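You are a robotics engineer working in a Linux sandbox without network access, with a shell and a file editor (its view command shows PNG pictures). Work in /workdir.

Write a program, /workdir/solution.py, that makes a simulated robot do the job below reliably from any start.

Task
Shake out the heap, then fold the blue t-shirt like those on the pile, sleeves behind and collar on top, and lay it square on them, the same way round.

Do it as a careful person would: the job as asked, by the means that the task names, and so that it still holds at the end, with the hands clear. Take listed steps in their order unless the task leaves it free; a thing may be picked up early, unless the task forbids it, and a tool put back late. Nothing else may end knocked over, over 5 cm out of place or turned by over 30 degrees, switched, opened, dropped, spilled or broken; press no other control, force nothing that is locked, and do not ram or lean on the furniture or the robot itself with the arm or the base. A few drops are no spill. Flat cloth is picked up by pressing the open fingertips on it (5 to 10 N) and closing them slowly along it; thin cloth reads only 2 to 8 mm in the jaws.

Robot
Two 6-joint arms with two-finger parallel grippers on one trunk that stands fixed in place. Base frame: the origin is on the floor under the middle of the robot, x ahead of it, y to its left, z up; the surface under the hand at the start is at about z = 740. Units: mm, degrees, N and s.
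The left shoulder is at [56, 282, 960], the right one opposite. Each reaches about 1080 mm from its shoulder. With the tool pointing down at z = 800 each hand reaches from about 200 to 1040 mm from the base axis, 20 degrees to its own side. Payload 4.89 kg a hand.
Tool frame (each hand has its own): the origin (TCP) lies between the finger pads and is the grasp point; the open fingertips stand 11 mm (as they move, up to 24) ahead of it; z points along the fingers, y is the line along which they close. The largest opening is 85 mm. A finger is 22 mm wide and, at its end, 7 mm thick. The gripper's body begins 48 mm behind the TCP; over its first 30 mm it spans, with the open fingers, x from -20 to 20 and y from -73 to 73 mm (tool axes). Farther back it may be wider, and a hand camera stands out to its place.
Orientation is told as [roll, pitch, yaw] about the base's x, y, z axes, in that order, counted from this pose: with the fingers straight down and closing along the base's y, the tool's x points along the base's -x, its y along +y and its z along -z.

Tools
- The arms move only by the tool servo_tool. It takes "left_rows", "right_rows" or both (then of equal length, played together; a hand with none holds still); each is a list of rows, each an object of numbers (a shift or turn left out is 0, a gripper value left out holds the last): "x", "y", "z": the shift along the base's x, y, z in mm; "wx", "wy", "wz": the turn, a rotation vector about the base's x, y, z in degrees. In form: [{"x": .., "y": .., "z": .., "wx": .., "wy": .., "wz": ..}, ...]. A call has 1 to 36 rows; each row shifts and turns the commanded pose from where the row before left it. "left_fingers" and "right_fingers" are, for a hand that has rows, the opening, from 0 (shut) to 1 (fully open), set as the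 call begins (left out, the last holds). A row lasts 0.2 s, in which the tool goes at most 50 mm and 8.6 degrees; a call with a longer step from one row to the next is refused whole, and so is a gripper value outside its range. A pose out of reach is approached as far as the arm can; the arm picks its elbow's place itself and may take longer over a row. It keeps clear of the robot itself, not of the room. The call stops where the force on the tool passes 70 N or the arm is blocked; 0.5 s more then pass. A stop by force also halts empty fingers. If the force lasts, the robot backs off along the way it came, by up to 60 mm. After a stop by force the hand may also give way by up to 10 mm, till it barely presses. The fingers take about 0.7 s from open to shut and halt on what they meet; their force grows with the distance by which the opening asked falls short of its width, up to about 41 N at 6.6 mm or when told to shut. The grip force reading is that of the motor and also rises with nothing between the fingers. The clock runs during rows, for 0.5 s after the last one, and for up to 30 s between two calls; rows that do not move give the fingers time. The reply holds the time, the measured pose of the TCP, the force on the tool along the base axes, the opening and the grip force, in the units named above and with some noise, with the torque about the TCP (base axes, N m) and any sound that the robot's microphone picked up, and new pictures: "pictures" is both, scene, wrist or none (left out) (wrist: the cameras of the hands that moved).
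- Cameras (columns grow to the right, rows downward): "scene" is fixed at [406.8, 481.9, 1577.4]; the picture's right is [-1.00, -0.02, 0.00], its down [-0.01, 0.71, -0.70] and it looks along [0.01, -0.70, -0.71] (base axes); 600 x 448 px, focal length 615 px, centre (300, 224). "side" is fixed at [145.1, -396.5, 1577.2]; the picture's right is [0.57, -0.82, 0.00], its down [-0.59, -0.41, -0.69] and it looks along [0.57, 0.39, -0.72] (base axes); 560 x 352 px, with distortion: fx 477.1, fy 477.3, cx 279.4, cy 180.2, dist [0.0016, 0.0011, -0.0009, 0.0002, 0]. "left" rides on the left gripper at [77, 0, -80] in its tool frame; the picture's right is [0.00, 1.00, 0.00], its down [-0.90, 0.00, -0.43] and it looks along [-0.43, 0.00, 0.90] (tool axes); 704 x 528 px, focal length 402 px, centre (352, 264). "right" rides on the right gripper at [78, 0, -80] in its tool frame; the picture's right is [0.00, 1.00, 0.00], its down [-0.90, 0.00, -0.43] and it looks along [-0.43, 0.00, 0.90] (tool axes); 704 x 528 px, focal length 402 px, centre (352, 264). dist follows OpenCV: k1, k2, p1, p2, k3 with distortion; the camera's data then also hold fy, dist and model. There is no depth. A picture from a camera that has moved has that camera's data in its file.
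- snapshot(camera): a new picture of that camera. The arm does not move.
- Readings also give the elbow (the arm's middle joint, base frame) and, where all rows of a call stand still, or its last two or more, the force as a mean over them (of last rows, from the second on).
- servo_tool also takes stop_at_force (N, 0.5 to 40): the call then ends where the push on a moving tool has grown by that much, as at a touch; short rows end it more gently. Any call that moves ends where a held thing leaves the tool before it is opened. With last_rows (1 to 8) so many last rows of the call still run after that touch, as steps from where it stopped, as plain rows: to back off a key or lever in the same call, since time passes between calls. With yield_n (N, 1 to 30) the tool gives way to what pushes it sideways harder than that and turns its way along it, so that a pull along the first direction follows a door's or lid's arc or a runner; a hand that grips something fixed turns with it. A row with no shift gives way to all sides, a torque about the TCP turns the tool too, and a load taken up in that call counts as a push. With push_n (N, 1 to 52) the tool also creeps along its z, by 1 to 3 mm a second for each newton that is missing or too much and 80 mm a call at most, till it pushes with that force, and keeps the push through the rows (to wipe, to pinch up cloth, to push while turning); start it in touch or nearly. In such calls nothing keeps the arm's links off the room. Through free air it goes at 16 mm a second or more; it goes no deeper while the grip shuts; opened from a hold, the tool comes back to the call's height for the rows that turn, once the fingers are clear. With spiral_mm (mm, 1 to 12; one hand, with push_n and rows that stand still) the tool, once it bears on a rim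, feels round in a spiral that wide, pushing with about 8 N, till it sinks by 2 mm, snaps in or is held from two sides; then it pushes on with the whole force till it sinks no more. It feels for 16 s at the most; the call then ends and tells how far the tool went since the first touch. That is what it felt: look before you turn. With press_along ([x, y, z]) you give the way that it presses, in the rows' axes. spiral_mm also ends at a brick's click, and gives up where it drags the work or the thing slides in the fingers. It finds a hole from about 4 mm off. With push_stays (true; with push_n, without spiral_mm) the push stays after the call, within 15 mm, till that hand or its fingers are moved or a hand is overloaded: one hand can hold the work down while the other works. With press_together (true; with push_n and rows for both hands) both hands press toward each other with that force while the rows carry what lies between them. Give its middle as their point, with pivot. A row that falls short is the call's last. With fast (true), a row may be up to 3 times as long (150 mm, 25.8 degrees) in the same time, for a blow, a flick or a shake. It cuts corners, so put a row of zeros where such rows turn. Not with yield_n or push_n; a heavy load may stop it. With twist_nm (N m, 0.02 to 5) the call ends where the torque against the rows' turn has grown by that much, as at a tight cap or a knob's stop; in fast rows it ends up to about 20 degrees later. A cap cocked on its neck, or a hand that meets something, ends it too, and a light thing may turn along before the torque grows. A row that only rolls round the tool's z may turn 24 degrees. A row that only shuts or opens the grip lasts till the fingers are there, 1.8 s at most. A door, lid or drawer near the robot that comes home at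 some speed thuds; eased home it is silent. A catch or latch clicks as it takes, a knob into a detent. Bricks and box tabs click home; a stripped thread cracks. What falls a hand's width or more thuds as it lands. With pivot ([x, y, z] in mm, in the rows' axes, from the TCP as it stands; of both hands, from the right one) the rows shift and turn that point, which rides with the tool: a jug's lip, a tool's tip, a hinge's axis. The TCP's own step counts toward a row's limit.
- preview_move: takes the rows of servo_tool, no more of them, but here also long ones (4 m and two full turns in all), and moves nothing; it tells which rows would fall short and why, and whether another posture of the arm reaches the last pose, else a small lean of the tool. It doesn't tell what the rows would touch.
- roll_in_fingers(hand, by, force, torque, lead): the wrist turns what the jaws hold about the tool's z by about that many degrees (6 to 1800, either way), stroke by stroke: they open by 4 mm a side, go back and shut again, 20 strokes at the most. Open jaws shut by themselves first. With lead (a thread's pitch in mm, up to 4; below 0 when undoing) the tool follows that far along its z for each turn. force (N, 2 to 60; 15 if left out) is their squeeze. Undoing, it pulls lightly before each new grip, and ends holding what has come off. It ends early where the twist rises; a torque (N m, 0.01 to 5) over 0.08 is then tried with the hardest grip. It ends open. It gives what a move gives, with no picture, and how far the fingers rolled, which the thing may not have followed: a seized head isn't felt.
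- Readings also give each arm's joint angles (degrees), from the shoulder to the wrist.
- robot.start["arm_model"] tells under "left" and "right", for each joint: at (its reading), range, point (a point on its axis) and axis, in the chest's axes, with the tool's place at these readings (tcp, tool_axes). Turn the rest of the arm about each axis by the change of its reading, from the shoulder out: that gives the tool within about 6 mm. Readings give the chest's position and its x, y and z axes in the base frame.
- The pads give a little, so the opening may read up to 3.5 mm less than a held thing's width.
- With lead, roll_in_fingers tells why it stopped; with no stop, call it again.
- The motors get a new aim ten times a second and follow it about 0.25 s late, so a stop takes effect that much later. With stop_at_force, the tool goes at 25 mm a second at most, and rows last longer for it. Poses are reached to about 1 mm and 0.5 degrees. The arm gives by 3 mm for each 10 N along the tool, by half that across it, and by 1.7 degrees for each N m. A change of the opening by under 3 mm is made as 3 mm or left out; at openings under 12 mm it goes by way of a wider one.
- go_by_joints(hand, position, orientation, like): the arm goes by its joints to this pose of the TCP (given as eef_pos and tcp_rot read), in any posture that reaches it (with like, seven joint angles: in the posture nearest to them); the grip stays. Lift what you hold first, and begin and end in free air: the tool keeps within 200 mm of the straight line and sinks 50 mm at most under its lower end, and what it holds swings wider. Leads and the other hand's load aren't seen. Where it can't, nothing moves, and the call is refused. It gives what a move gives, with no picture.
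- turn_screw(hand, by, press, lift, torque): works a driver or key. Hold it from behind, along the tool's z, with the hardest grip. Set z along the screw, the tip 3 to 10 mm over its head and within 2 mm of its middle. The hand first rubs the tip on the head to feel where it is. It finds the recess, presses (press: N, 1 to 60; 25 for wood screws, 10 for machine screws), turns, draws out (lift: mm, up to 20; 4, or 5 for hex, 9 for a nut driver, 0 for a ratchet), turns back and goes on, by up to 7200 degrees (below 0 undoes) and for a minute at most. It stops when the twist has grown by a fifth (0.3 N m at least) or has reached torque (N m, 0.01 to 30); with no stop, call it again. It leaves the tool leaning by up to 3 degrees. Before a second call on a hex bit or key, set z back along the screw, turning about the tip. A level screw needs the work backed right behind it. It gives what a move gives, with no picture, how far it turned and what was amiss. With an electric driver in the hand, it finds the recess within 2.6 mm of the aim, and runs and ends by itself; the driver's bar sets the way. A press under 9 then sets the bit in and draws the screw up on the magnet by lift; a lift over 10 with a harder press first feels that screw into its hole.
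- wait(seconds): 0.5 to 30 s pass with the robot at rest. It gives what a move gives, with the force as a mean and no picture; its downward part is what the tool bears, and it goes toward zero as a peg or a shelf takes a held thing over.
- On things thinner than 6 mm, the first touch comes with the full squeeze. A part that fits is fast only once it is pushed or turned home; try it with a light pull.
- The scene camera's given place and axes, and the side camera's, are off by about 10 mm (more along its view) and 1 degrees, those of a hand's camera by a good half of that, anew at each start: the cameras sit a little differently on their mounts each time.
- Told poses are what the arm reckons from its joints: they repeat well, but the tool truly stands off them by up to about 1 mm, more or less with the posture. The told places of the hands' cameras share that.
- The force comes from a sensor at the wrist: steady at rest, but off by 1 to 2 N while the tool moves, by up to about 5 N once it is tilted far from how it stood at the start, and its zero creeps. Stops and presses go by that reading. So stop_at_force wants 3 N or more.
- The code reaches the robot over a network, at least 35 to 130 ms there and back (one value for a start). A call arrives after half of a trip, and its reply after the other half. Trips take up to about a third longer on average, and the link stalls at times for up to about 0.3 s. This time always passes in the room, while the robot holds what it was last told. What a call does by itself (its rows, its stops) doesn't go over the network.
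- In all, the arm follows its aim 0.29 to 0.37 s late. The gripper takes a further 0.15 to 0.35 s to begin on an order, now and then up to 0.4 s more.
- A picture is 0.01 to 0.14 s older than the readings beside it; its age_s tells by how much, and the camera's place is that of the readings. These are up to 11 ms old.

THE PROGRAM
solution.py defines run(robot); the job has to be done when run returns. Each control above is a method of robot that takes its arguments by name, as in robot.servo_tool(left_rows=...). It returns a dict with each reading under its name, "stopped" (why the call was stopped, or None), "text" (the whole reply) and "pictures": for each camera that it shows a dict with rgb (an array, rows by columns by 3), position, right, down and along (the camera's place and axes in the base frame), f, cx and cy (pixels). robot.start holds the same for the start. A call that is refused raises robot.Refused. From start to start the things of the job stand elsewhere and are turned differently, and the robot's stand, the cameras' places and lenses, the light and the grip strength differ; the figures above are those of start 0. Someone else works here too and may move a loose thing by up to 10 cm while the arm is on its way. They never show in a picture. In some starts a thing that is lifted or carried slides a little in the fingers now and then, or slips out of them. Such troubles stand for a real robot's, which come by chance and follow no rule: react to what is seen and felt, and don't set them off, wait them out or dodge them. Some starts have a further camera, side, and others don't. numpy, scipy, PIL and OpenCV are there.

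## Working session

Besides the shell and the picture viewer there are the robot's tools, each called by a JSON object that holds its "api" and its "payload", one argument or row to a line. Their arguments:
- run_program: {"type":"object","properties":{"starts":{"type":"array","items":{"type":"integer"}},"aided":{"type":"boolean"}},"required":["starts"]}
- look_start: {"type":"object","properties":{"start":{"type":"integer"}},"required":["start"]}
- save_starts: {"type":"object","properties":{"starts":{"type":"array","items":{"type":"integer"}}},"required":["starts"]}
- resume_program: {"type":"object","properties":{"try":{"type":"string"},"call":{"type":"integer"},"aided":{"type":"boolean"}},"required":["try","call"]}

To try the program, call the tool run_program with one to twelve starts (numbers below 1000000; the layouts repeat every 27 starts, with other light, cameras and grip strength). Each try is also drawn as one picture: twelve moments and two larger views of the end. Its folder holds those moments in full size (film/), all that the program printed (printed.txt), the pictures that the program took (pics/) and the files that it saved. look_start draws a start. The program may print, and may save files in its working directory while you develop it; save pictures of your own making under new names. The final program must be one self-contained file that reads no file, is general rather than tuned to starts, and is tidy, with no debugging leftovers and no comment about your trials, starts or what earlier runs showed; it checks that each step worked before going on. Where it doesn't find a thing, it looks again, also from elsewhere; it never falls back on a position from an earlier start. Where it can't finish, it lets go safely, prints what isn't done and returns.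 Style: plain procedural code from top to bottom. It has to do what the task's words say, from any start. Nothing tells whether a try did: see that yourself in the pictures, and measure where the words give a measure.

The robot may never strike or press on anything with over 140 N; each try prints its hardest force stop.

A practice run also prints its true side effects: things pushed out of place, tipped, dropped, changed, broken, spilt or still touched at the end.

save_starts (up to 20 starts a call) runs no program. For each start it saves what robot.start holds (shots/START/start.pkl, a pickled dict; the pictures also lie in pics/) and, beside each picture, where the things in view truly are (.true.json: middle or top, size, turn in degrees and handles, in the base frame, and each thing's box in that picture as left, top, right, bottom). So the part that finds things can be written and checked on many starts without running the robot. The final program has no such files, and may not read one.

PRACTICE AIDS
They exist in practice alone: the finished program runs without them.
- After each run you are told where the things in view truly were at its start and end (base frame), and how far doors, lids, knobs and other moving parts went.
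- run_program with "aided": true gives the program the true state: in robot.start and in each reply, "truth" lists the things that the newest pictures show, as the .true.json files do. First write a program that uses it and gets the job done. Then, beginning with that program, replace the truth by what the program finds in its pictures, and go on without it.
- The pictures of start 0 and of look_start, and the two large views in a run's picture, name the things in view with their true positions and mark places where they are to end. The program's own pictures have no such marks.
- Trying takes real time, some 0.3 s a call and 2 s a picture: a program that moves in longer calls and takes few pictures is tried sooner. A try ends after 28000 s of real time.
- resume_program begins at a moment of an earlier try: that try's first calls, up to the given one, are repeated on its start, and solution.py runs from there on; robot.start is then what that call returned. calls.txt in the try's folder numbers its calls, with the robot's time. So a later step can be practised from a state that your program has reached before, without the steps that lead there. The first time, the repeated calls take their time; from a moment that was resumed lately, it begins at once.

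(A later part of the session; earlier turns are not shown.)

```bash
cd /workdir; cat dev/motion.py; cat dev/mk.sh; cat dev/dbg.py
```

```text
"""Shake out a t-shirt, fold it like those on the pile and lay it square on them.

The shirt is hung from a sleeve, shaken and caught at its lowest corner, laid out, and taken up along
the line of its first fold. Laid face down, it gets its other side and its hem folded in. The package
is then hung from its folded edge and laid face up on the pile. Where both hands cannot reach the
pile, the pile is drawn nearer first and pushed back to its place afterwards.
"""
import cv2
import numpy as np
from scipy import ndimage
from scipy.optimize import least_squares
from scipy.spatial.transform import Rotation

HANDS = ("left", "right")
SHOULDER = {"left": np.array([60.0, 420.0]), "right": np.array([60.0, -420.0])}
X, Y = np.eye(2)
UP = np.array([0.0, 0.0, 1.0])
DOWN = np.diag([-1.0, 1.0, -1.0])
MIRROR = np.diag([1.0, -1.0, 1.0])
CAMERA_AT = np.array([77.0, 0.0, -80.0])
FINGERTIP = 24.0
LINK_RADII = np.array([57, 57, 57, 57, 78, 78, 57])
STILL = {"x": 0.0}
TOUCH = "changed by as much"
TABLE = 740.0
PILE_TOP = TABLE + 39
CELL = 2.0
ATTEMPTS = 8
GRID = np.arange(0, 1400, CELL), np.arange(-900, 1400, CELL)

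state = {}


class Trouble(Exception):
    """A step did not come out as planned."""


class Missed(Trouble):
    """A grasp failed and left the cloth as it was, so the step can be tried again."""


# ---------------------------------------------------------------- geometry

def length(v):
    return np.linalg.norm(v, axis=-1)


def unit(v):
    return v / length(v)[..., None]


def heading(v):
    return np.degrees(np.arctan2(v[1], v[0]))


def toward(degrees):
    return np.array([np.cos(np.radians(degrees)), np.sin(np.radians(degrees))])


def angle_between(start, end):
    return (heading(end) - heading(start) + 180) % 360 - 180


def left_of(v):
    return np.array([-v[1], v[0]])


def at(spot, z):
    return np.array([spot[0], spot[1], z], float)


def turn(axis, degrees):
    return Rotation.from_rotvec(np.asarray(axis, float) * degrees, degrees=True).as_matrix()


def tool(yaw, lean=0.0, way=X):
    """Fingers down with this yaw, then leaned so that they point along a level direction."""
    return turn(at(-left_of(way), 0), lean) @ turn(UP, yaw) @ DOWN


def position(hand):
    return np.array(state["reading"][hand + "_eef_pos"], float)


def attitude(hand):
    return Rotation.from_euler("xyz", state["reading"][hand + "_tcp_rot"], degrees=True).as_matrix() @ DOWN


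def opening(hand):
    return state["reading"][hand + "_gripper_width"]


# ---------------------------------------------------------------- arms

def posture(hand, p, R):
    """For a tool pose: the distance from shoulder to wrist, the arm's links as line segments, and the wrist's roll."""
    flip = MIRROR if hand == "right" else np.eye(3)
    p, R = flip @ p, flip @ R @ flip
    along, shoulder = R[:, 2], at(SHOULDER["left"], 960)
    wrist = p - 242 * along
    w = wrist - shoulder
    out = np.sqrt(max(w[0] ** 2 + w[1] ** 2 - 134 ** 2, 1.0))
    swing = np.arctan2(w[1], w[0]) + np.arctan2(134, out)
    ahead, side = np.array([[np.cos(swing), np.sin(swing), 0], [-np.sin(swing), np.cos(swing), 0]])
    link = unit((along @ ahead) * UP - along[2] * ahead)
    out, up = out - 100 * (link @ ahead), w[2] - 100 * link[2]
    span = np.hypot(out, up)
    bend = np.arccos(np.clip((span ** 2 - 425 ** 2 - 392 ** 2) / (2 * 425 * 392), -1, 1))
    lift = np.arctan2(out, up) - np.arctan2(392 * np.sin(bend), 425 + 392 * np.cos(bend))
    knuckle = wrist - 100 * link
    forearm = knuckle + 127 * side
    elbow = shoulder + 425 * (np.sin(lift) * ahead + np.cos(lift) * UP) - 7 * side
    lens = p + R @ CAMERA_AT
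    links = np.array([[p - 60 * along, wrist - 15 * along], [wrist, knuckle - 15 * link],
                      [knuckle, forearm + 15 * side], [forearm, elbow], [elbow, elbow - 130 * side],
                      [elbow - 130 * side, shoulder - 138 * side], [lens, lens]])
    return span, links @ flip, np.degrees(np.arccos(np.clip(-link @ R[:, 0], -1, 1)))


def gaps(one, other):
    """The room between each link of one arm and each link of the other."""
    share = np.linspace(0, 1, 12)[:, None, None]
    points = (one[:, 0] * (1 - share) + one[:, 1] * share)[:, :, None] - other[:, 0]
    way = other[:, 1] - other[:, 0]
    foot = np.clip((points * way).sum(-1) / ((way * way).sum(-1) + 1e-9), 0, 1)
    return (length(points - foot[..., None] * way).min(0) - LINK_RADII - LINK_RADII[:, None]).ravel()


def overreach(span, links, roll):
    """By how many mm an arm is too stretched, too folded, too near the table and the walls, or too twisted."""
    ends = links.reshape(-1, 3)
    return np.maximum([span - 798, 228 - span, TABLE + 45 - ends[:, 2].min(),
                       *(ends[:, :2].max(0) + 75 - state["far corner"]), 2 * (roll - 162)], 0)


def strain(poses):
    """By how many mm {hand: pose} breaks the limits of reach and room; a hand left out stands still."""
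    arms = {h: posture(h, *(poses[h] if h in poses else (position(h), attitude(h)))) for h in HANDS}
    return np.concatenate([overreach(*arms[h]) for h in poses] +
                          [np.maximum(-gaps(arms["left"][1], arms["right"][1]), 0)])


def ease(poses, guess=None):
    """Lean the tools about their fingertips, as little as will bring them within reach and clear of each other."""
    def leaned(leans):
        turned = {h: turn(at(lean, 0), 1) @ poses[h][1] for h, lean in zip(poses, leans.reshape(-1, 2))}
        return {h: (p + FINGERTIP * (R - turned[h])[:, 2], turned[h]) for h, (p, R) in poses.items()}

    leans = np.zeros(2 * len(poses))
    if strain(poses).any():
        leans = least_squares(lambda v: np.concatenate([0.25 * v, strain(leaned(v))]),
                              leans if guess is None else guess, x_scale=10.0, ftol=1e-3, max_nfev=20).x
    return leaned(leans), leans


def difference(a, b):
    return b[0] - a[0], Rotation.from_matrix(b[1] @ a[1].T).as_rotvec(degrees=True)


def pieces(a, b, step, angle):
    """In how many steps of this size the hands get from poses a to poses b."""
    return max(1, *(int(np.ceil(max(length(np.array(difference(a[h], b[h]))) / [step, angle]))) for h in b))


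def servo(**arguments):
    try:
        state["reading"] = state["robot"].servo_tool(**arguments)
    except state["robot"].Refused as refusal:
        raise Trouble(f"a move was refused: {refusal}")
    return state["reading"]["stopped"]


def move(stops, step=45.0, fingers=None, rest=0, **options):
    """Go through a list of {hand: (position, attitude)}. Tells whether a touch ended the move."""
    wanted = last = {h: (position(h), attitude(h)) for h in stops[0]}
    rows, leans = {h: [] for h in last}, None
    for goal in stops:
        goal = {h: (np.minimum(p, at(state["far corner"] - 55, np.inf)), R) for h, (p, R) in goal.items()}
        way = {h: difference(wanted[h], goal[h]) for h in goal}
        for share in np.linspace(0, 1, pieces(wanted, goal, 130, 30) + 1)[1:]:
            poses, leans = ease({h: (p + share * way[h][0], turn(way[h][1], share) @ R)
                                 for h, (p, R) in wanted.items()}, leans)
            count = pieces(last, poses, step, 8)
            for h in poses:
                row = np.concatenate(difference(last[h], poses[h])) / count
                rows[h] += [dict(zip(("x", "y", "z", "wx", "wy", "wz"), row.tolist()))] * count
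            last = poses
        wanted = goal
    for h in rows:
        rows[h] += [STILL] * rest
        if fingers is not None:
            options[h + "_fingers"] = fingers / 85
    for first in range(0, max(map(len, rows.values())), 36):
        part = {h: rows[h][first:first + 36] for h in rows}
        ends = {h: position(h) + [sum(row.get(k, 0) for row in part[h]) for k in "xyz"] for h in rows}
        stopped = servo(**{h + "_rows": part[h] for h in rows}, **options)
        if stopped and TOUCH in stopped:
            return True
        if stopped and "left the tool" in stopped and min(map(opening, rows)) > 15:
            return move(stops[-1:], step)
        if stopped or max(length(position(h) - ends[h]) for h in rows) > 45:
            raise Trouble(stopped or "a hand fell short of its goal")
    return False


def shift(hands, offset, **options):
    return move([{h: (position(h) + offset, attitude(h)) for h in hands}], **options)


def set_fingers(hands, width, **options):
    servo(**{h + "_rows": [STILL] * 2 for h in hands}, **{h + "_fingers": width / 85 for h in hands}, **options)


def touch_down(hand):
    rows = [{"z": (TABLE - position(hand)[2]) / 3}] * 3
    if TOUCH not in (servo(**{hand + "_rows": rows}, stop_at_force=4) or ""):
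        raise Trouble("the fingers found no surface")


def shake(hands, depth, times):
    rows = [{"z": -depth}, STILL, {"z": depth}, STILL] * times
    stopped = servo(**{h + "_rows": rows for h in hands}, fast=True)
    if stopped:
        raise Trouble(stopped)


def let_go(hands, away, width=22):
    """Open a little, slip out of the cloth, and rise clear of it."""
    set_fingers(hands, width)
    shift(hands, at(away, 45), step=25)
    shift(hands, 90 * UP)


def park(hands):
    """Take empty hands up and out of the way."""
    y = {"left": np.clip(state["far corner"][1] - 320, 300, 640), "right": -500}
    move([{h: (np.array([420, y[h], 1280.0]), tool(-45)) for h in hands}], fingers=85)


cd /workdir/dev; cat motion.py see.py shape.py steps.py "$@" > ../solution.py; python3 -m pyflakes ../solution.py 2>/dev/null; python3 -c "import ast;ast.parse(open('/workdir/solution.py').read())"
# ---- development only
import time, pickle, inspect
T0 = time.time(); SKIP = "run retried inspect_logged look_closely servo move take main".split()
def log(*a):
    with open("log.txt", "a") as f:
        f.write(" ".join(str(np.round(x, 1).tolist() if isinstance(x, (np.ndarray, float)) else x) for x in a) + "\n")
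def where():
    return "/".join(f.function for f in inspect.stack(0)[2:12][::-1] if f.function not in SKIP and f.function[0] not in "<_")
def shirt_truth(r):
    return [(t["own_corners"], t["neck"], t["top_z"], t["corners"]) if "own_corners" in t else (t["centre"], t["yaw"]) for t in r.get("truth") or [] if "shirt" in t["name"]]
def keep():
    return {k: v for k, v in state.items() if k not in ("robot", "reading", "views")}
class Logged:
    def __init__(s, robot):
        s.r = robot; s.n = 0; s.k = 0; s.start = robot.start; s.Refused = robot.Refused
    def note(s, r, tag):
        s.n += 1
        log("#%d" % s.n, tag, "t=%.1f real=%.0f" % (r["time_s"], time.time() - T0), "STOP " + r["stopped"][:90] if r.get("stopped") else "")
        for h in HANDS:
            log("    ", h, r[h + "_eef_pos"], r[h + "_tcp_rot"], "F", r[h + "_contact_force"], "w", r[h + "_gripper_width"], r[h + "_finger_force"], r[h + "_joint angles"])
        extra = [l for l in r.get("text", "").split("\n") if not l.startswith(("time_s", "left", "right", "chest", "stopped in row"))]
        if extra: log("     text", " | ".join(extra)[:400])
        return r
    def servo_tool(s, **a): return s.note(s.r.servo_tool(**a), where())
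    def wait(s, **a): return s.note(s.r.wait(**a), where())
    def snapshot(s, camera):
        r = s.r.snapshot(camera=camera); s.n += 1; s.k += 1
        name = "v_%03d_%s" % (s.k, camera)
        pickle.dump(dict(r["pictures"][camera], truth=r.get("truth"), where=where(), state=keep(), reading={k: v for k, v in state["reading"].items() if k != "pictures"}), open(name + ".pkl", "wb"))
        log("#%d" % s.n, "snap", name, where(), shirt_truth(r))
        return r
PICS = []
def draw(marks=()):
    name, im, a = PICS[-1]
    for p, d in marks:
        q = [tuple(int(v) for v in (np.array(im.shape[1::-1]) - 1 - (cells_of(np.asarray(x)[:2]) - a)[::-1])) for x in (p - d, p + d)]
        cv2.line(im, *q, (0, 0, 255), 2)
    cv2.imwrite(name, im)
_inspect = look_closely
def inspect_logged(spots, heights, pick, again=2):
    patch, printed = _inspect(spots, heights, pick, again)
    col, seen = top_view(state["views"], heights[-1])
    im = np.clip(col[..., ::-1] * 190, 0, 255).astype(np.uint8); im[~seen] = 90
    im[patch & ~grown(patch, -2)] = (0, 255, 0)
    a = np.maximum(cells_of(state["near corner"] - [120, 60]), 0); b = cells_of(state["far corner"])
    im = np.ascontiguousarray(im[a[0]:b[0], a[1]:b[1]][::-1, ::-1])
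    w = where()
    cv2.putText(im, "%d %s" % (len(PICS), w[-60:]), (3, 14), 0, 0.45, (0, 0, 255), 1)
    PICS.append(("top_%02d.png" % len(PICS), im, a)); draw()
    log("INSPECT", len(PICS) - 1, w, "area", int(patch.sum() * 4), "print", int(printed.sum() * 4), "views", len(state["views"]))
    return patch, printed
look_closely = inspect_logged
_pinch = pinch
def pinch(grips, *a, **k):
    draw([(s, 20 * R[:2, 1]) for s, R in grips.values()])
    log("PINCH", where(), {h: (np.round(s).tolist(), round(heading(R[:, 1]) - 90), round(np.degrees(np.arccos(min(1, -R[2, 2]))))) for h, (s, R) in grips.items()})
    return _pinch(grips, *a, **k)
_box_of = box_of
def box_of(*a):
    b = _box_of(*a)
    log("BOX", where(), "foot", b["foot"], "mid", middle_of(b), "axis %.1f w %.0f l %.0f" % (heading(b["axis"]), b["width"], b["length"]))
    return b
_run = run
def run(robot):
    _run(Logged(robot))
_overhang = overhang
def overhang(o, b):
    r = _overhang(o, b); al, be = (o - b["foot"]) @ b["axis"], (o - b["foot"]) @ left_of(b["axis"])
    log("OVERHANG", where(), r, "left %.0f right %.0f near %.0f far %.0f" % (be.max() - b["width"] / 2, -be.min() - b["width"] / 2, -al.min(), al.max() - b["length"])); return r
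_print = print
def print(*a):
    log("PRINT", *a); _print("t=%.0f" % state["reading"]["time_s"], *a)
ATTEMPTS = 1
```

```bash
cd /workdir; cat dev/see.py dev/shape.py; cat dev/res.py dev/sm.py dev/fin2.py dev/dry.py
```

```text
# ---------------------------------------------------------------- pictures

def take(hand, arms=HANDS):
    """A picture of a hand's camera, with the parts of it that the fingers and these arms do not cover."""
    picture = state["robot"].snapshot(camera=hand)["pictures"][hand]
    view = {"hand": hand, "rgb": cv2.GaussianBlur(picture["rgb"].astype(np.float32), (0, 0), 0.7),
            "eye": np.array(picture["position"]), "axes": np.stack([picture[k] for k in ("right", "down", "along")], 1),
            "f": picture["f"], "centre": np.array([picture["cx"], picture["cy"]]) - 0.5}
    free = np.zeros(view["rgb"].shape[:2], np.uint8)
    free[3:305, 3:-3] = 1
    free[305:-3, 250:440] = opening(hand) > 80
    for arm in arms:
        links = posture(arm, position(arm), attitude(arm))[1]
        for k in range(3, 6) if arm == hand else range(7):
            pixels, depths = project(view, np.linspace(*links[k], 12))
            for pixel, depth in zip(pixels[depths > 120], depths[depths > 120]):
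                cv2.circle(free, tuple(map(int, pixel)), int(view["f"] * (55 if k in (0, 6) else 85) / depth), 0, -1)
    view["free"] = free
    return view


def camera(view):
    """Where the camera stood and how, with its mount's error taken out."""
    error = state["mount"][view["hand"]]
    return view["eye"] + view["axes"] @ error[:3], view["axes"] @ turn(error[3:], 1)


def project(view, points):
    eye, axes = camera(view)
    local = (points - eye) @ axes
    return view["centre"] + view["f"] * local[..., :2] / np.maximum(local[..., 2:], 1), local[..., 2]


def sample(view, points):
    """The colours that a view shows at a grid of points, and which of the points it shows."""
    pixels = project(view, points)[0].astype(np.float32)
    colours = cv2.remap(view["rgb"], pixels, None, cv2.INTER_LINEAR) + 3
    return colours / state["white"][view["hand"]], cv2.remap(view["free"], pixels, None, cv2.INTER_NEAREST) > 0


def blueness(colours):
    return (colours[..., 2] - colours[..., 0]) / (colours[..., 2] + colours[..., 0])


def white_of(views):
    """The table's colour in one camera: the commonest pale tint in front of the robot."""
    ahead = np.dstack([*np.mgrid[250:950:7, -250:550:8], np.full((100, 100), TABLE)])
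    pixels = np.concatenate([colours[seen] for colours, seen in (sample(view, ahead) for view in views)])
    tints = blueness(pixels)
    weights, bins = np.histogram(tints, 100, (-0.25, 0.25), weights=pixels[:, 0] ** 4)
    alike = pixels[abs(tints - bins[ndimage.uniform_filter1d(weights, 3).argmax()]) < 0.012]
    return np.median(alike[alike[:, 1] >= np.median(alike[:, 1])], 0)


def spots_of(cells):
    return np.array([GRID[0][0], GRID[1][0]]) + CELL * np.asarray(cells, float)


def cells_of(spots):
    return np.rint((spots - spots_of([0, 0])) / CELL).astype(np.int32)


def top_view(views, z):
    """The plane at height z, each cell from the view that looks down on it most steeply, and the cells seen."""
    points = np.dstack([*np.meshgrid(*GRID, indexing="ij"), np.full((len(GRID[0]), len(GRID[1])), z)])
    colours, best = np.ones(points.shape, np.float32), np.full(points.shape[:2], 1.6)
    for view in views:
        shown, seen = sample(view, points)
        slant = np.hypot(GRID[0][:, None] - view["eye"][0], GRID[1] - view["eye"][1]) / (view["eye"][2] - z)
        better = seen & (slant < best)
        colours[better], best[better] = shown[better], slant[better]
    return colours, best < 1.6


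def grown(mask, radius):
    """A mask widened by this radius, or narrowed where it is below zero."""
    disc = cv2.getStructuringElement(cv2.MORPH_ELLIPSE, (2 * int(abs(radius) / CELL) + 1,) * 2)
    return (cv2.dilate if radius > 0 else cv2.erode)(mask.astype(np.uint8), disc) > 0


def patches(mask, least=0.0):
    """The connected parts of a mask that cover at least this many square mm, largest first."""
    _, labels, stats, _ = cv2.connectedComponentsWithStats(mask.astype(np.uint8), connectivity=4)
    areas = stats[1:, cv2.CC_STAT_AREA] * CELL ** 2
    return [labels == k + 1 for k in np.argsort(-areas)[:4] if areas[k] >= least]


def filled(outline):
    mask = np.zeros((len(GRID[0]), len(GRID[1])), np.uint8)
    return cv2.fillPoly(mask, [cells_of(outline)[:, ::-1].copy()], 1) > 0


def outline_of(mask):
    """The border of a patch, counter-clockwise, as points 2 mm apart."""
    contour = cv2.findContours(mask.astype(np.uint8), cv2.RETR_EXTERNAL, cv2.CHAIN_APPROX_NONE)[0][0]
    points = ndimage.gaussian_filter1d(spots_of(contour[:, 0, ::-1]), 1.2, axis=0, mode="wrap")
    if cv2.contourArea(points.astype(np.float32), oriented=True) < 0:
        points = points[::-1]
    points = np.vstack([points, points[:1]])
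    run = np.concatenate([[0], np.cumsum(length(np.diff(points, axis=0)))])
    return np.stack([np.interp(np.arange(0, run[-1], 2.0), run, points[:, k]) for k in range(2)], 1)


def vantage(hand, spot, height, yaw):
    """A pose from which the hand's camera looks down on a spot, as steeply as the arm can."""
    home = SHOULDER[hand] * [1, 0.7] + 360 * X
    upright = tool(yaw)
    sight = upright @ unit(np.array([-0.21, 0.0, 1.0]))
    for share in np.linspace(0, 1, 41):
        eye = at(spot + share * (home - spot), TABLE + height)
        R = Rotation.align_vectors([at(spot, TABLE) - eye], [sight])[0].as_matrix() @ upright
        if not overreach(*posture(hand, eye - R @ CAMERA_AT, R)).any():
            break
    return eye - R @ CAMERA_AT, R


def look(spots, height=600, yaw=-90):
    """Pictures from above of {hand: spot}."""
    move([{h: vantage(h, spot, height, yaw) for h, spot in spots.items()}], fingers=85, rest=1)
    return [take(h) for h in spots]


# ---------------------------------------------------------------- the table

def rough_table(views):
    """The table top's front, right, back and left edge, to a centimetre or two."""
    colours, seen = top_view(views, TABLE)
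    light = colours[..., 1]
    pale = seen & (abs(blueness(cv2.blur(colours, (3, 3)))) < 0.04) & (light > 0.3)
    pale &= light > 0.8 * ndimage.grey_closing(light, 9)
    top = patches(grown(grown(pale, -10), 10), 2e5)
    if not top or top[0][-1].any() or top[0][:, -1].any():
        raise Trouble("the table cannot be made out")
    return np.array([axis[top[0].sum(1 - k) * CELL > 60][[0, -1]] for k, axis in enumerate(GRID)]).T.ravel()


def edge_pixels(view, edges, side):
    """Where a view from over the table shows one of its edges: a step in tint at the walls, else in brightness."""
    axis, outward = side % 2, 1 if side > 1 else -1
    steps, stations = np.arange(-32, 32, 0.5), np.arange(edges[1 - axis] + 40, edges[3 - axis] - 40, 3.0)
    points = np.full((len(stations), len(steps), 3), TABLE)
    points[..., axis], points[..., 1 - axis] = edges[side] + outward * steps, stations[:, None]
    colours, seen = sample(view, points)
    colours = cv2.GaussianBlur(colours, (0, 0), 2)
    change = np.gradient(blueness(colours) / 0.004 if side > 1 else -colours[..., 1] / 0.012, axis=1)
    index, found = np.arange(len(stations)), change[:, 16:-16].argmax(1) + 16
    bare = np.maximum.accumulate(abs(blueness(colours)), axis=1)[index, found - 14] < 0.08
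    good = seen.all(1) & bare & (change[index, found] > 1) & ((view["eye"][axis] - edges[side]) * outward < 0)
    return project(view, points[index, found][good][::4])[0]


def fit_table(views, edges):
    """Fit the table's edges, and the errors of both cameras' mounts, to the edges in all views."""
    marks = [(view, side, edge_pixels(view, edges, side)) for view in views for side in range(4)]

    def misfit(guess):
        state["mount"] = {"left": guess[:6], "right": guess[6:12]}
        misses = [guess[:12] / np.tile([5, 5, 12, 0.6, 0.6, 0.6], 2), (guess[12:16] - edges) / 30, guess[16:]]
        for view, side, pixels in marks:
            if len(pixels) > 4:
                eye, axes = camera(view)
                ways = np.insert((pixels - view["centre"]) / view["f"], 2, 1, axis=1) @ axes.T
                depths = (TABLE - eye[2]) / ways[:, 2]
                spots = (eye + ways * depths[:, None]) @ turn(UP, guess[16])
                misses.append((spots[:, side % 2] - guess[12 + side]) * view["f"] / depths)
        return np.concatenate(misses)

    start = np.concatenate([state["mount"]["left"], state["mount"]["right"], edges, [0]])
    best = least_squares(misfit, start, loss="soft_l1", x_scale="jac", max_nfev=25).x
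    misfit(best)
    return best[12:16]


def survey_table(x):
    """Find the table, looking from this far ahead, and use its edges to calibrate the hands' cameras."""
    state.update({"far corner": np.full(2, 1e4), "mount": {h: np.zeros(6) for h in HANDS}, "white": {h: 1.0 for h in HANDS}})
    views = []
    for lean in (0, 22):
        move([{"left": (np.array([x, 330, 1400.0]), tool(0, lean, Y)),
               "right": (np.array([x, -170, 1400.0]), tool(0, lean / 2, Y))}], fingers=85, rest=1)
        views += [take(h) for h in HANDS]
    state["white"] = {h: white_of([view for view in views if view["hand"] == h]) for h in HANDS}
    edges = rough_table(views)
    state["far corner"] = edges[2:]
    spots = {"left": edges[:2] + [200, 780], "right": edges[:2] + [200, 150]}
    for height, yaw in ((620, 80), (330, 110), (330, 20), (330, -110), (620, -80)):
        views += look(spots, height, yaw)
    left = fit_table(views, edges)[3]
    edges = fit_table(views, np.maximum(rough_table(views), [-np.inf] * 3 + [left]))
    state["near corner"], state["far corner"] = edges[:2], edges[2:]
    return views


# ---------------------------------------------------------------- shapes

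def cloth_in(views, heights):
    """Cloth on or beside the table that fills the space between these heights; its print; and the cells seen."""
    room = filled(np.array([[0, state["near corner"][1] - 90], [state["far corner"][0] - 8, state["near corner"][1] - 90],
                            state["far corner"] - 8, [0, state["far corner"][1] - 8]]))
    cloth = room
    for z in heights:
        colours, seen = top_view(views, z)
        blue = seen & (blueness(colours) > 0.22)
        printed = grown(grown(blue, 14), -18) & seen & ~blue
        cloth = cloth & seen & ndimage.binary_fill_holes(blue | printed)
    return grown(grown(cloth, -3), 3), printed, seen | ~room


def corners_of(outline):
    """The indices of an outline's sharp outer corners."""
    before, after = outline - np.roll(outline, 6, 0), np.roll(outline, -6, 0) - outline
    bend = angle_between(before.T, after.T)
    return np.flatnonzero((bend > 25) & (bend == ndimage.maximum_filter1d(bend, 11, mode="wrap")))


def collar_of(outline, facing=None):
    """The middle between the collar's two points, and the direction in which the collar faces; None if none shows."""
    best, found = 3.0, None
    corners = corners_of(outline)
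    for first in corners:
        for count in (corners - first) % len(outline):
            if 60 < count < 115:
                arc = np.roll(outline, -first, 0)[:count + 1]
                middle, width = (arc[0] + arc[-1]) / 2, length(arc[-1] - arc[0])
                out = -left_of(unit(arc[-1] - arc[0]))
                bow = 1 - ((arc - middle) @ left_of(out) / (width / 2)) ** 2
                depth = (middle - arc) @ out @ bow / (bow @ bow)
                score = np.hypot.reduce([(width - 156) / 12, (depth - 27) / 6, np.std((middle - arc) @ out - depth * bow) / 2.5,
                                         0 if facing is None else length(out - facing) / 0.3])
                if score < best:
                    best, found = score, (middle, out)
    return found


def box_of(outline, axis):
    """A folded garment's rectangle: the middle of its foot, its axis from there to the collar, its width and length."""
    for _ in range(3):
        along, beside = outline @ axis, outline @ left_of(axis)
        share = (along - along.min()) / np.ptp(along)
        sides = [(share > 0.12) & (share < 0.75) & (sign * (beside - beside.mean()) > 0) for sign in (1, -1)]
        axis = unit(axis + left_of(axis) * np.mean([np.polyfit(along[k], beside[k], 1)[0] for k in sides]))
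    along, beside = outline @ axis, outline @ left_of(axis)
    left, right = (np.median(beside[k]) for k in sides)
    foot = np.median(along[(share < 0.5) & (abs(beside - (left + right) / 2) < 0.38 * (left - right))])
    return {"foot": foot * axis + (left + right) / 2 * left_of(axis), "axis": axis, "width": left - right,
            "length": along.max() - foot, "outline": outline}


def middle_of(box):
    return box["foot"] + box["axis"] * box["length"] / 2


def overhang(outline, box):
    """How far an outline reaches beyond a rectangle at most."""
    local = (outline - middle_of(box)) @ np.stack([box["axis"], left_of(box["axis"])], 1)
    return (abs(local) - [box["length"] / 2, box["width"] / 2]).max()


def centre_of(mask):
    return spots_of(np.argwhere(mask).mean(0))


def nearest(outline, spot):
    return outline[length(outline - spot).argmin()]


def line_through(points):
    """The straight line that most of these points lie on: a point, the direction, and the typical miss."""
    fit = cv2.fitLine(points.astype(np.float32), cv2.DIST_WELSCH, 6, 0.01, 0.001).ravel().astype(float)
    return fit[2:], fit[:2], np.percentile(abs((points - fit[2:]) @ left_of(fit[:2])), 70)


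def edge_facing(outline, direction):
    """The points of an outline at which it faces this direction, to within 25 degrees."""
    return outline[unit((np.roll(outline, -6, 0) - np.roll(outline, 6, 0))) @ left_of(direction) > 0.9]


# ---------------------------------------------------------------- finding the shirts

def look_closely(spots, heights, pick, again=2):
    """Look down on {hand: spot}, and again where a picked patch of cloth runs out of sight. Gives it and its print."""
    views = []
    for _ in range(again + 1):
        views += look(spots)
        cloth, printed, seen = cloth_in(views, heights)
        patch = pick(cloth)
        hidden = patches(grown(patch, 6) & ~seen, 120)
        if not hidden:
            break
        spot = centre_of(hidden[0])
        spots = {h: spot + other - nearest(np.array([*spots.values()]), spot) for h, other in spots.items()}
    state["views"] = views
    return patch, printed & patch


def find_shirt(spots, again=2):
    """The outline of the loose shirt, and where its print shows (None if it does not)."""
    def pick(cloth):
        found = patches(cloth & ~grown(filled(state["pile"]["outline"]), 10), 2e4)
        if not found:
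            raise Trouble("the shirt is not where it was expected")
        return found[0]

    patch, printed = look_closely(spots, [TABLE + 4], pick, again)
    return outline_of(patch), centre_of(printed) if printed.sum() * CELL ** 2 > 1000 else None


def find_pile(spot, axis=None, top=PILE_TOP):
    """Measure the pile, which stands near this spot."""
    def pick(cloth):
        found = patches(cloth, 5e4)
        if not found:
            raise Trouble("the pile is not where it was expected")
        return min(found, key=lambda patch: length(centre_of(patch) - spot))

    outline = outline_of(look_closely({"left": spot}, [top - 17, top - 2], pick)[0])
    if axis is None:
        collar = collar_of(outline)
        if collar is None:
            raise Trouble("the pile shows no collar")
        axis = collar[1]
    return box_of(outline, axis)


def find_things():
    """Find the table, the pile and the heap; the pile is the larger and squarer of the two. Gives the heap's place."""
    for x in (380, 460, 540):
        try:
            found = patches(cloth_in(survey_table(x), [PILE_TOP - 17, PILE_TOP - 2])[0], 1.5e4)
            if len(found) < 2:
                raise Trouble("the heap and the pile cannot be told apart")
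            found.sort(key=lambda patch: -patch.sum() ** 2 / np.prod(cv2.minAreaRect(np.argwhere(patch))[1]))
            state["pile"] = find_pile(centre_of(found[0]))
            return centre_of(found[1])
        except Trouble as trouble:
            print("Looking again:", trouble)
    raise Trouble("the heap and the pile were not found, so the shirt is untouched")

"""res.py RUNDIR CALL body.py: build a solution.py that restores the program's state as of that call and runs body()"""
import sys,re,pickle,base64,subprocess
run,call,body=sys.argv[1],int(sys.argv[2]),sys.argv[3]
name=None
for l in open('/workdir/runs/%s/log.txt'%run):
    m=re.match(r'#(\d+) snap (\S+)',l)
    if m:
        name=m.group(2)
        if int(m.group(1))>=call: break
st=pickle.load(open('/workdir/runs/%s/%s.pkl'%(run,name),'rb'))['state']
open('_r.py','w').write('''
import base64
def run(robot):
    state.clear(); state.update(pickle.loads(base64.b64decode(%r)))
    state.update(robot=Logged(robot), reading=robot.start); state.setdefault("stacking", False)
    try: body()
    except Trouble as t: print("TROUBLE", t)
def shot(name, cam="scene"):
    cv2.imwrite(name + ".png", np.uint8(state["robot"].r.snapshot(camera=cam)["pictures"][cam]["rgb"][..., ::-1]))
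'''%base64.b64encode(pickle.dumps(st)))
subprocess.run(['sh','mk.sh','dbg.py','_r.py',body]); print('state of',name)
"""sm.py RUNS: one line for each lay"""
import sys,glob,re
for r in sys.argv[1:]:
  for r in sorted(glob.glob('/workdir/runs/'+r)):
    L=open(r+'/log.txt').read().split('\n'); out=[r.split('/')[-1].replace('start','')]; first=None
    w=lambda i:'/'.join(re.search(r' w (\S+)',L[i+k]).group(1) for k in (1,2))
    for i,l in enumerate(L):
        m=re.match(r'BOX (\S+) foot \[(.*?)\] mid \[(.*?)\] axis (\S+) w (\d+) l (\d+)',l)
        if m:
            mid=[float(x) for x in m.group(3).split(',')]
            if 'find_things' in l: first=mid,float(m.group(4)); out.append('pile %sx%s'%m.group(5,6))
            if 'fold_hem' in l: out.append('strip %sx%s'%m.group(5,6))
            if 'lay_package' in l: out.append('pkg %sx%s'%m.group(5,6))
            if 'square_up' in l: out.append('laid %sx%s'%m.group(5,6))
            if 'push_pile' in l: out.append('(%.0f %.0f %.0f)'%(mid[0]-first[0][0],mid[1]-first[0][1],float(m.group(4))-first[1]))
        if re.match(r'#\d+ \S*(lay_face_down|fold_hem|hang_package)/pinch/(pinch/)?shift',l): out.append('w'+w(i))
        if l.startswith('OVERHANG') and 'square_up' in l: out.append(l[l.index('left'):].replace('left ','L').replace('right ','R').replace('near ','N').replace('far ','F'))
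        if l.startswith('PRINT'): out.append('['+l[6:].replace('Trying again','again').replace('An attempt failed','FAIL')[:40]+']')
    print(*out)
"""fin2.py RUNDIRS...: for each lay, the package before and the stack after, with rectangles"""
from off import *
src=open('fin.py').read(); exec(src[src.index("g=load"):src.index("ims=[]")])
ims=[]
for r in sys.argv[1:]:
  for r in sorted(glob.glob('/workdir/runs/'+r)):
    F=sorted(glob.glob(r+'/v_*.pkl')); P=[pickle.load(open(f,'rb')) for f in F]; W=[p['where'] for p in P]; s=r.split('/')[-1].replace('start','')
    for n in [i for i in range(len(W)-1) if 'lay_package' in W[i] and 'lay_package' not in W[i+1]]:
        j=[i for i in range(max(n-6,0),n) if 'find_package' in W[i]][-2:]
        st.update(P[j[-1]]['state']); V=[view(g,F[i]) for i in j]
        cl=cloth_in(V,[752])[0]&~grown(filled(st['pile']['outline']),10); o=outline_of(patches(cl)[0]); b=box_of(o,-Y)
        if b['width']>b['length']: b=box_of(o,X)
        ims.append(crop(V,b,752,'%s pkg %.0fx%.0f ax %.1f'%(s,b['width'],b['length'],heading(b['axis']))))
        K=[n+1]
        while K[-1]+1<len(W) and 'square_up' in W[K[-1]+1]: K.append(K[-1]+1)
        if 'find_pile' in W[-1] and not any('lay_package' in w for w in W[n+1:]): K.append(len(W)-1)
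        for k in K[:1]+K[1:][-1:]:
            st.update(P[k]['state']); b=st['pile']; t=[x for x in P[k]['truth'] or [] if 'own_corners' in x]; V=[view(g,F[k])]
            if 'push' in W[k]: b=box_of(outline_of(patches(cloth_in(V,[774,789])[0])[0]),b['axis'])
            if 'find_package' in W[k]: V.append(view(g,F[k+1])); b=box_of(outline_of(patches(cloth_in(V,[752])[0]&~grown(filled(st['pile']['outline']),10))[0]),X)
            ims.append(crop(V,b,793 if len(V)==1 else 752,'%s %s top %s'%(s,'end %.0fx%.0f'%(b['width'],b['length']) if 'square' not in W[k] else 'laid',t[0]['top_z'] if t else ''),t[0]['corners']+[t[0]['neck']] if t else ()))
mont(ims,'/workdir/dev/m.png',6 if len(ims)<25 else 9,*((320,376) if len(ims)<25 else (222,261)))
"""dry run of the whole program with made-up outlines"""
from off import *
from fake import Fake
import inspect as insp, time
def shirt():
    half=[(78,0),(120,35),(365,165),(270,275),(228,255),(235,670)]
    notch=[(l,27*(1-(l/78)**2)) for l in np.linspace(-78,78,13)[1:-1]]
    return np.array([(-l,s) for l,s in half[::-1]]+notch+half,float)   # +l: B side
def one(s,loud=False):
    g=load('motion','see','shape','steps'); st=g['state']; c=np.array(LAY[s],float)
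    toward,left_of,unit,heading,filled,position=(g[k] for k in 'toward left_of unit heading filled position'.split())
    W=dict(pile=np.array(PILE[s][:2],float),pa=toward(PILE[s][2]+90),stage='heap')
    def place(P,origin,out,flip=1): return origin+P[:,:1]*flip*left_of(out)-P[:,1:]*out
    def folded(L,w=135): return np.array([(-w,L),(-w,35),(-78,0)]+[(l,27*(1-(l/78)**2)) for l in np.linspace(-78,78,13)[1:-1]]+[(78,0),(w,35),(w,L)],float)
    def half(point,normal):
        return (np.dstack(np.meshgrid(*g['GRID'],indexing='ij'))-point)@normal>0
    def inspect(spots,heights,pick,again=2):
        g['look'](spots); who=[f.function for f in insp.stack(0)]
        cloth=filled(place(folded(351),W['pile']+175*W['pa'],W['pa'])); pr=cloth&False
        if 'lift_by_tip' in who:
            m=c+[270,390]; cloth|=filled(np.array([m+105*toward(a) for a in range(0,360,20)]))|filled(m+np.array([(0,-50),(-60,-140),(-100,-120),(-50,0)]))
        elif 'lay_face_up' in who:
            spot,way=W['A']; A=spot-200*way+310*left_of(way); out=toward(heading(way)-131)
            cloth|=filled(place(shirt(),A+160*out+348*left_of(out),out))&half(A,-left_of(way))
        elif 'lay_face_down' in who:
            S=position('right')[:2]; m=filled(place(shirt(),S+[-138,-60],-g['Y'])); cloth|=m; pr=m
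        elif 'fold_far_side' in who:
            e=W['e']; cloth|=filled(place(shirt(),e+[138,0],-g['Y']))&half(e,g['X'])
        elif 'fold_hem' in who: cloth|=filled(place(folded(670,138),W['e']+[138,0],-g['Y']))
        elif 'find_shirt' in who:
            cloth|=filled(place(folded(352,138),W['e']+[138,0],-g['Y'])) if 'up' not in W else filled(place(folded(355,142),W['up'][0]+355*W['up'][1],W['up'][1])); pr=cloth if 'up' in W else pr
        st['views']=[]
        p=pick(cloth); return p,pr&p
    def wrap(name,after=None,before=None):
        f=g[name]
        def w(*a,**k):
            if before: before(*a)
            r=f(*a,**k)
            if after: after(r,*a)
            return r
        g[name]=w
    def sight(spot,az,d):
        R=g['tool'](az,66,toward(az)); g['move']([{'left':(spot-d*R[:,2],R)}],fingers=85,rest=2)
        return position('left'),position('right')-[0,0,755]
    g.update(look_closely=inspect,take=lambda h:{'hand':h},white_of=lambda v:1,rough_table=lambda v:np.r_[c,c+[700,1220]],fit_table=lambda v,e:e,check_unmoved=lambda *a:0,sight_lowest_corner=sight)
    def ft():
        g['survey_table'](380); st['pile']=g['find_pile'](W['pile']); return c+[270,390]
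    g['find_things']=ft
    wrap('lay_diagonally',lambda r:W.update(A=r)); wrap('lay_face_down',lambda r:W.update(e=r))
    wrap('lay_package',lambda r,p,a,foot,axis,top:W.update(up=(foot if top<750 else foot*0-999,axis)))
    wrap('draw_pile',None,lambda o:(W.update(pile=W['pile']+o),print('  draw',o.round(),'foot',(st['pile']['foot']+o).round())))
    fp=g['find_pile']
    def find_pile(spot,*a):
        fr=insp.stack(0)[1]
        if fr.function=='push_pile_home':
            L=fr.frame.f_locals; W['pile']=W['pile']+(L['offset']@L['normal'])*L['way']; print('  push',(L['offset']@L['normal']*L['way']).round())
        r=fp(spot,*a)
        if fr.function=='square_up': r['outline']=r['outline']+[0,{3:25,2:-25}.get(fr.frame.f_locals['pats_left'],0)]
        return r
    g['find_pile']=find_pile
    gr=g['grip']
    def grip(h,spot,line,usual):
        r=gr(h,spot,line,usual); ch=(heading(r[1][:,1])-heading(line)+90)%180-90; ln=np.degrees(np.arccos(min(1,-r[1][2,2])))
        if abs(ch)+ln>12: print('  grip turned',round(ch),'lean',round(ln),h,spot.round(),[f.function for f in insp.stack(0)[1:3]])
        return r
    g['grip']=grip
    rs=g['raise_and_stretch']
    def ras(right,way,span,*a): f.taut=span; return rs(right,way,span,*a)
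    g['raise_and_stretch']=ras
    f=Fake(g,loud=loud); print('layout',s,c,PILE[s]); t=time.time(); g['run'](f); print('  sim %.0f s, cpu %.0f'%(f.t,time.time()-t))
if __name__=='__main__':
    a=sys.argv[1:]; loud='v' in a; a=[int(x) for x in a if x!='v']
    for s in a or LAY: one(s,loud)
```

```bash
cd /workdir; python3 dev/sm.py '043*' 2>&1 | tail -40; ls runs | tail -30; ls runs/043_start62 | head -60; grep -n "push_pile_home" runs/043_start62/log.txt | head -30
```

```text
043_31 pile 270x351 w3.5/4.5 strip 254x679 w4.8/5.6 pkg 271x336 w8.3/8.3 laid 270x362 laid 271x363 laid 270x361 L29 R-7 N25 F-6 [FAIL: the shirt does not lie square on t] [Not done: the shirt does not lie folded ] (-20 7 4)
043_33 pile 271x352 w3.8/3.5 strip 260x683 w4.5/3.8 pkg 272x338 w7.0/9.6 laid 271x355 L13 R-1 N8 F-1 (13 10 2)
043_39 pile 269x350 w3.2/4.1 strip 262x680 w4.4/4.8 pkg 273x336 w7.1/8.8 laid 268x352 L10 R-1 N5 F1 (-35 8 2) (-9 16 2)
043_42 pile 269x348 w3.8/3.8 strip 255x678 w6.3/2.4 [again: a pinch caught too little cloth] strip 259x668 w4.5/2.4 [again: a pinch caught too little cloth] strip 257x670 w5.6/3.1 pkg 262x339 w7.7/8.4 laid 269x347 L11 R3 N8 F-5 (-4 12 3)
043_45 pile 271x351 w3.6/4.0 strip 241x682 w5.6/4.0 pkg 256x337 w8.0/8.0 laid 276x353 laid 276x352 L17 R11 N2 F1 (0 13 4)
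043_46 pile 270x349 w3.3/3.9 strip 259x683 w4.5/3.9 pkg 267x340 w7.5/8.1 laid 265x356 L3 R4 N11 F-1 (41 -1 1) (-11 7 1)
043_48 pile 268x348 w4.1/4.3 strip 266x671 w4.3/4.9 pkg 268x337 w4.1/9.9 laid 274x348 laid 274x349 laid 275x347 L28 R-8 N13 F-2 [FAIL: the shirt does not lie square on t] [Not done: the shirt does not lie folded ] (6 9 4)
043_52 pile 267x347 w3.5/4.4 strip 251x671 w3.5/4.0 pkg 259x333 w6.8/7.7 laid 267x348 L2 R7 N6 F-0 (-7 3 3)
043_61 pile 271x350 w3.6/3.9 strip 250x684 w3.6/85.1 pkg 252x353 w6.7/8.1 pkg 262x356 w7.6/8.1 laid 283x367 L21 R13 N4 F19 (21 14 2)
043_62 pile 271x350 w3.6/4.0 strip 253x682 w4.0/3.6 pkg 272x342 w6.8/8.8 laid 268x353 L8 R1 N16 F-3 (1 -16 -0)
043_71 pile 271x353 w5.2/3.6 strip 256x686 w3.6/85.2 pkg 253x351 w7.2/7.6 laid 268x364 L13 R-1 N4 F13 (-19 6 3)
043_80 pile 271x352 w3.5/3.5 strip 257x686 w3.1/85.0 pkg 260x358 w9.4/9.0 laid 277x363 laid 277x364 L9 R13 N5 F10 (9 11 3)
037_start53
038_start53
039_start49
040_start49
041_start54
041_start56
041_start61
041_start71
041_start76
041_start80
042_start31
042_start45
042_start56
042_start61
042_start62
042_start71
042_start76
042_start80
043_start31
043_start33
043_start39
043_start42
043_start45
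043_start46
043_start48
043_start52
043_start61
043_start62
043_start71
043_start80
calls.txt
film
film.png
log.txt
pics
printed.txt
solution.py
top_00.png
top_01.png
top_02.png
top_03.png
top_04.png
top_05.png
top_06.png
top_07.png
top_08.png
top_09.png
top_10.png
top_11.png
v_001_left.pkl
v_002_right.pkl
v_003_left.pkl
v_004_right.pkl
v_005_left.pkl
v_006_right.pkl
v_007_left.pkl
v_008_right.pkl
v_009_left.pkl
v_010_right.pkl
v_011_left.pkl
v_012_right.pkl
v_013_left.pkl
v_014_right.pkl
v_015_left.pkl
v_016_right.pkl
v_017_right.pkl
v_018_left.pkl
v_019_left.pkl
v_020_right.pkl
v_021_right.pkl
v_022_left.pkl
v_023_left.pkl
v_024_left.pkl
v_025_right.pkl
v_026_left.pkl
v_027_right.pkl
v_028_left.pkl
v_029_right.pkl
v_030_left.pkl
v_031_right.pkl
v_032_left.pkl
v_033_right.pkl
v_034_left.pkl
v_035_left.pkl
v_036_left.pkl
v_037_right.pkl
v_038_left.pkl
v_039_right.pkl
v_040_left.pkl
v_041_left.pkl
390:#148 tidy_up/push_pile_home t=311.5 real=2440 
393:#149 tidy_up/push_pile_home/shift t=316.0 real=2443 
396:#150 tidy_up/push_pile_home t=323.7 real=2593 
399:#151 tidy_up/push_pile_home t=325.3 real=2604 
402:#152 tidy_up/push_pile_home/find_pile/look t=328.0 real=2606 
405:#153 snap v_041_left tidy_up/push_pile_home/find_pile/look [([[910.0, 887.0, 789.0], [845.0, 732.0, 789.0], [777.0, 868.0, 786.0], [739.0, 738.0, 805.0]], [876.0, 764.0, 781.0], 822.0, [[534.0, 717.0, 798.0], [883.0, 684.0, 781.0], [907.0, 924.0, 777.0], [598.0, 962.0, 795.0]])]
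406:INSPECT 11 tidy_up/push_pile_home/find_pile area 111188 print 6848 views 1
407:BOX tidy_up/push_pile_home/find_pile foot [549.5, 809.8] mid [724.7, 784.4] axis -8.2 w 324 l 354
```

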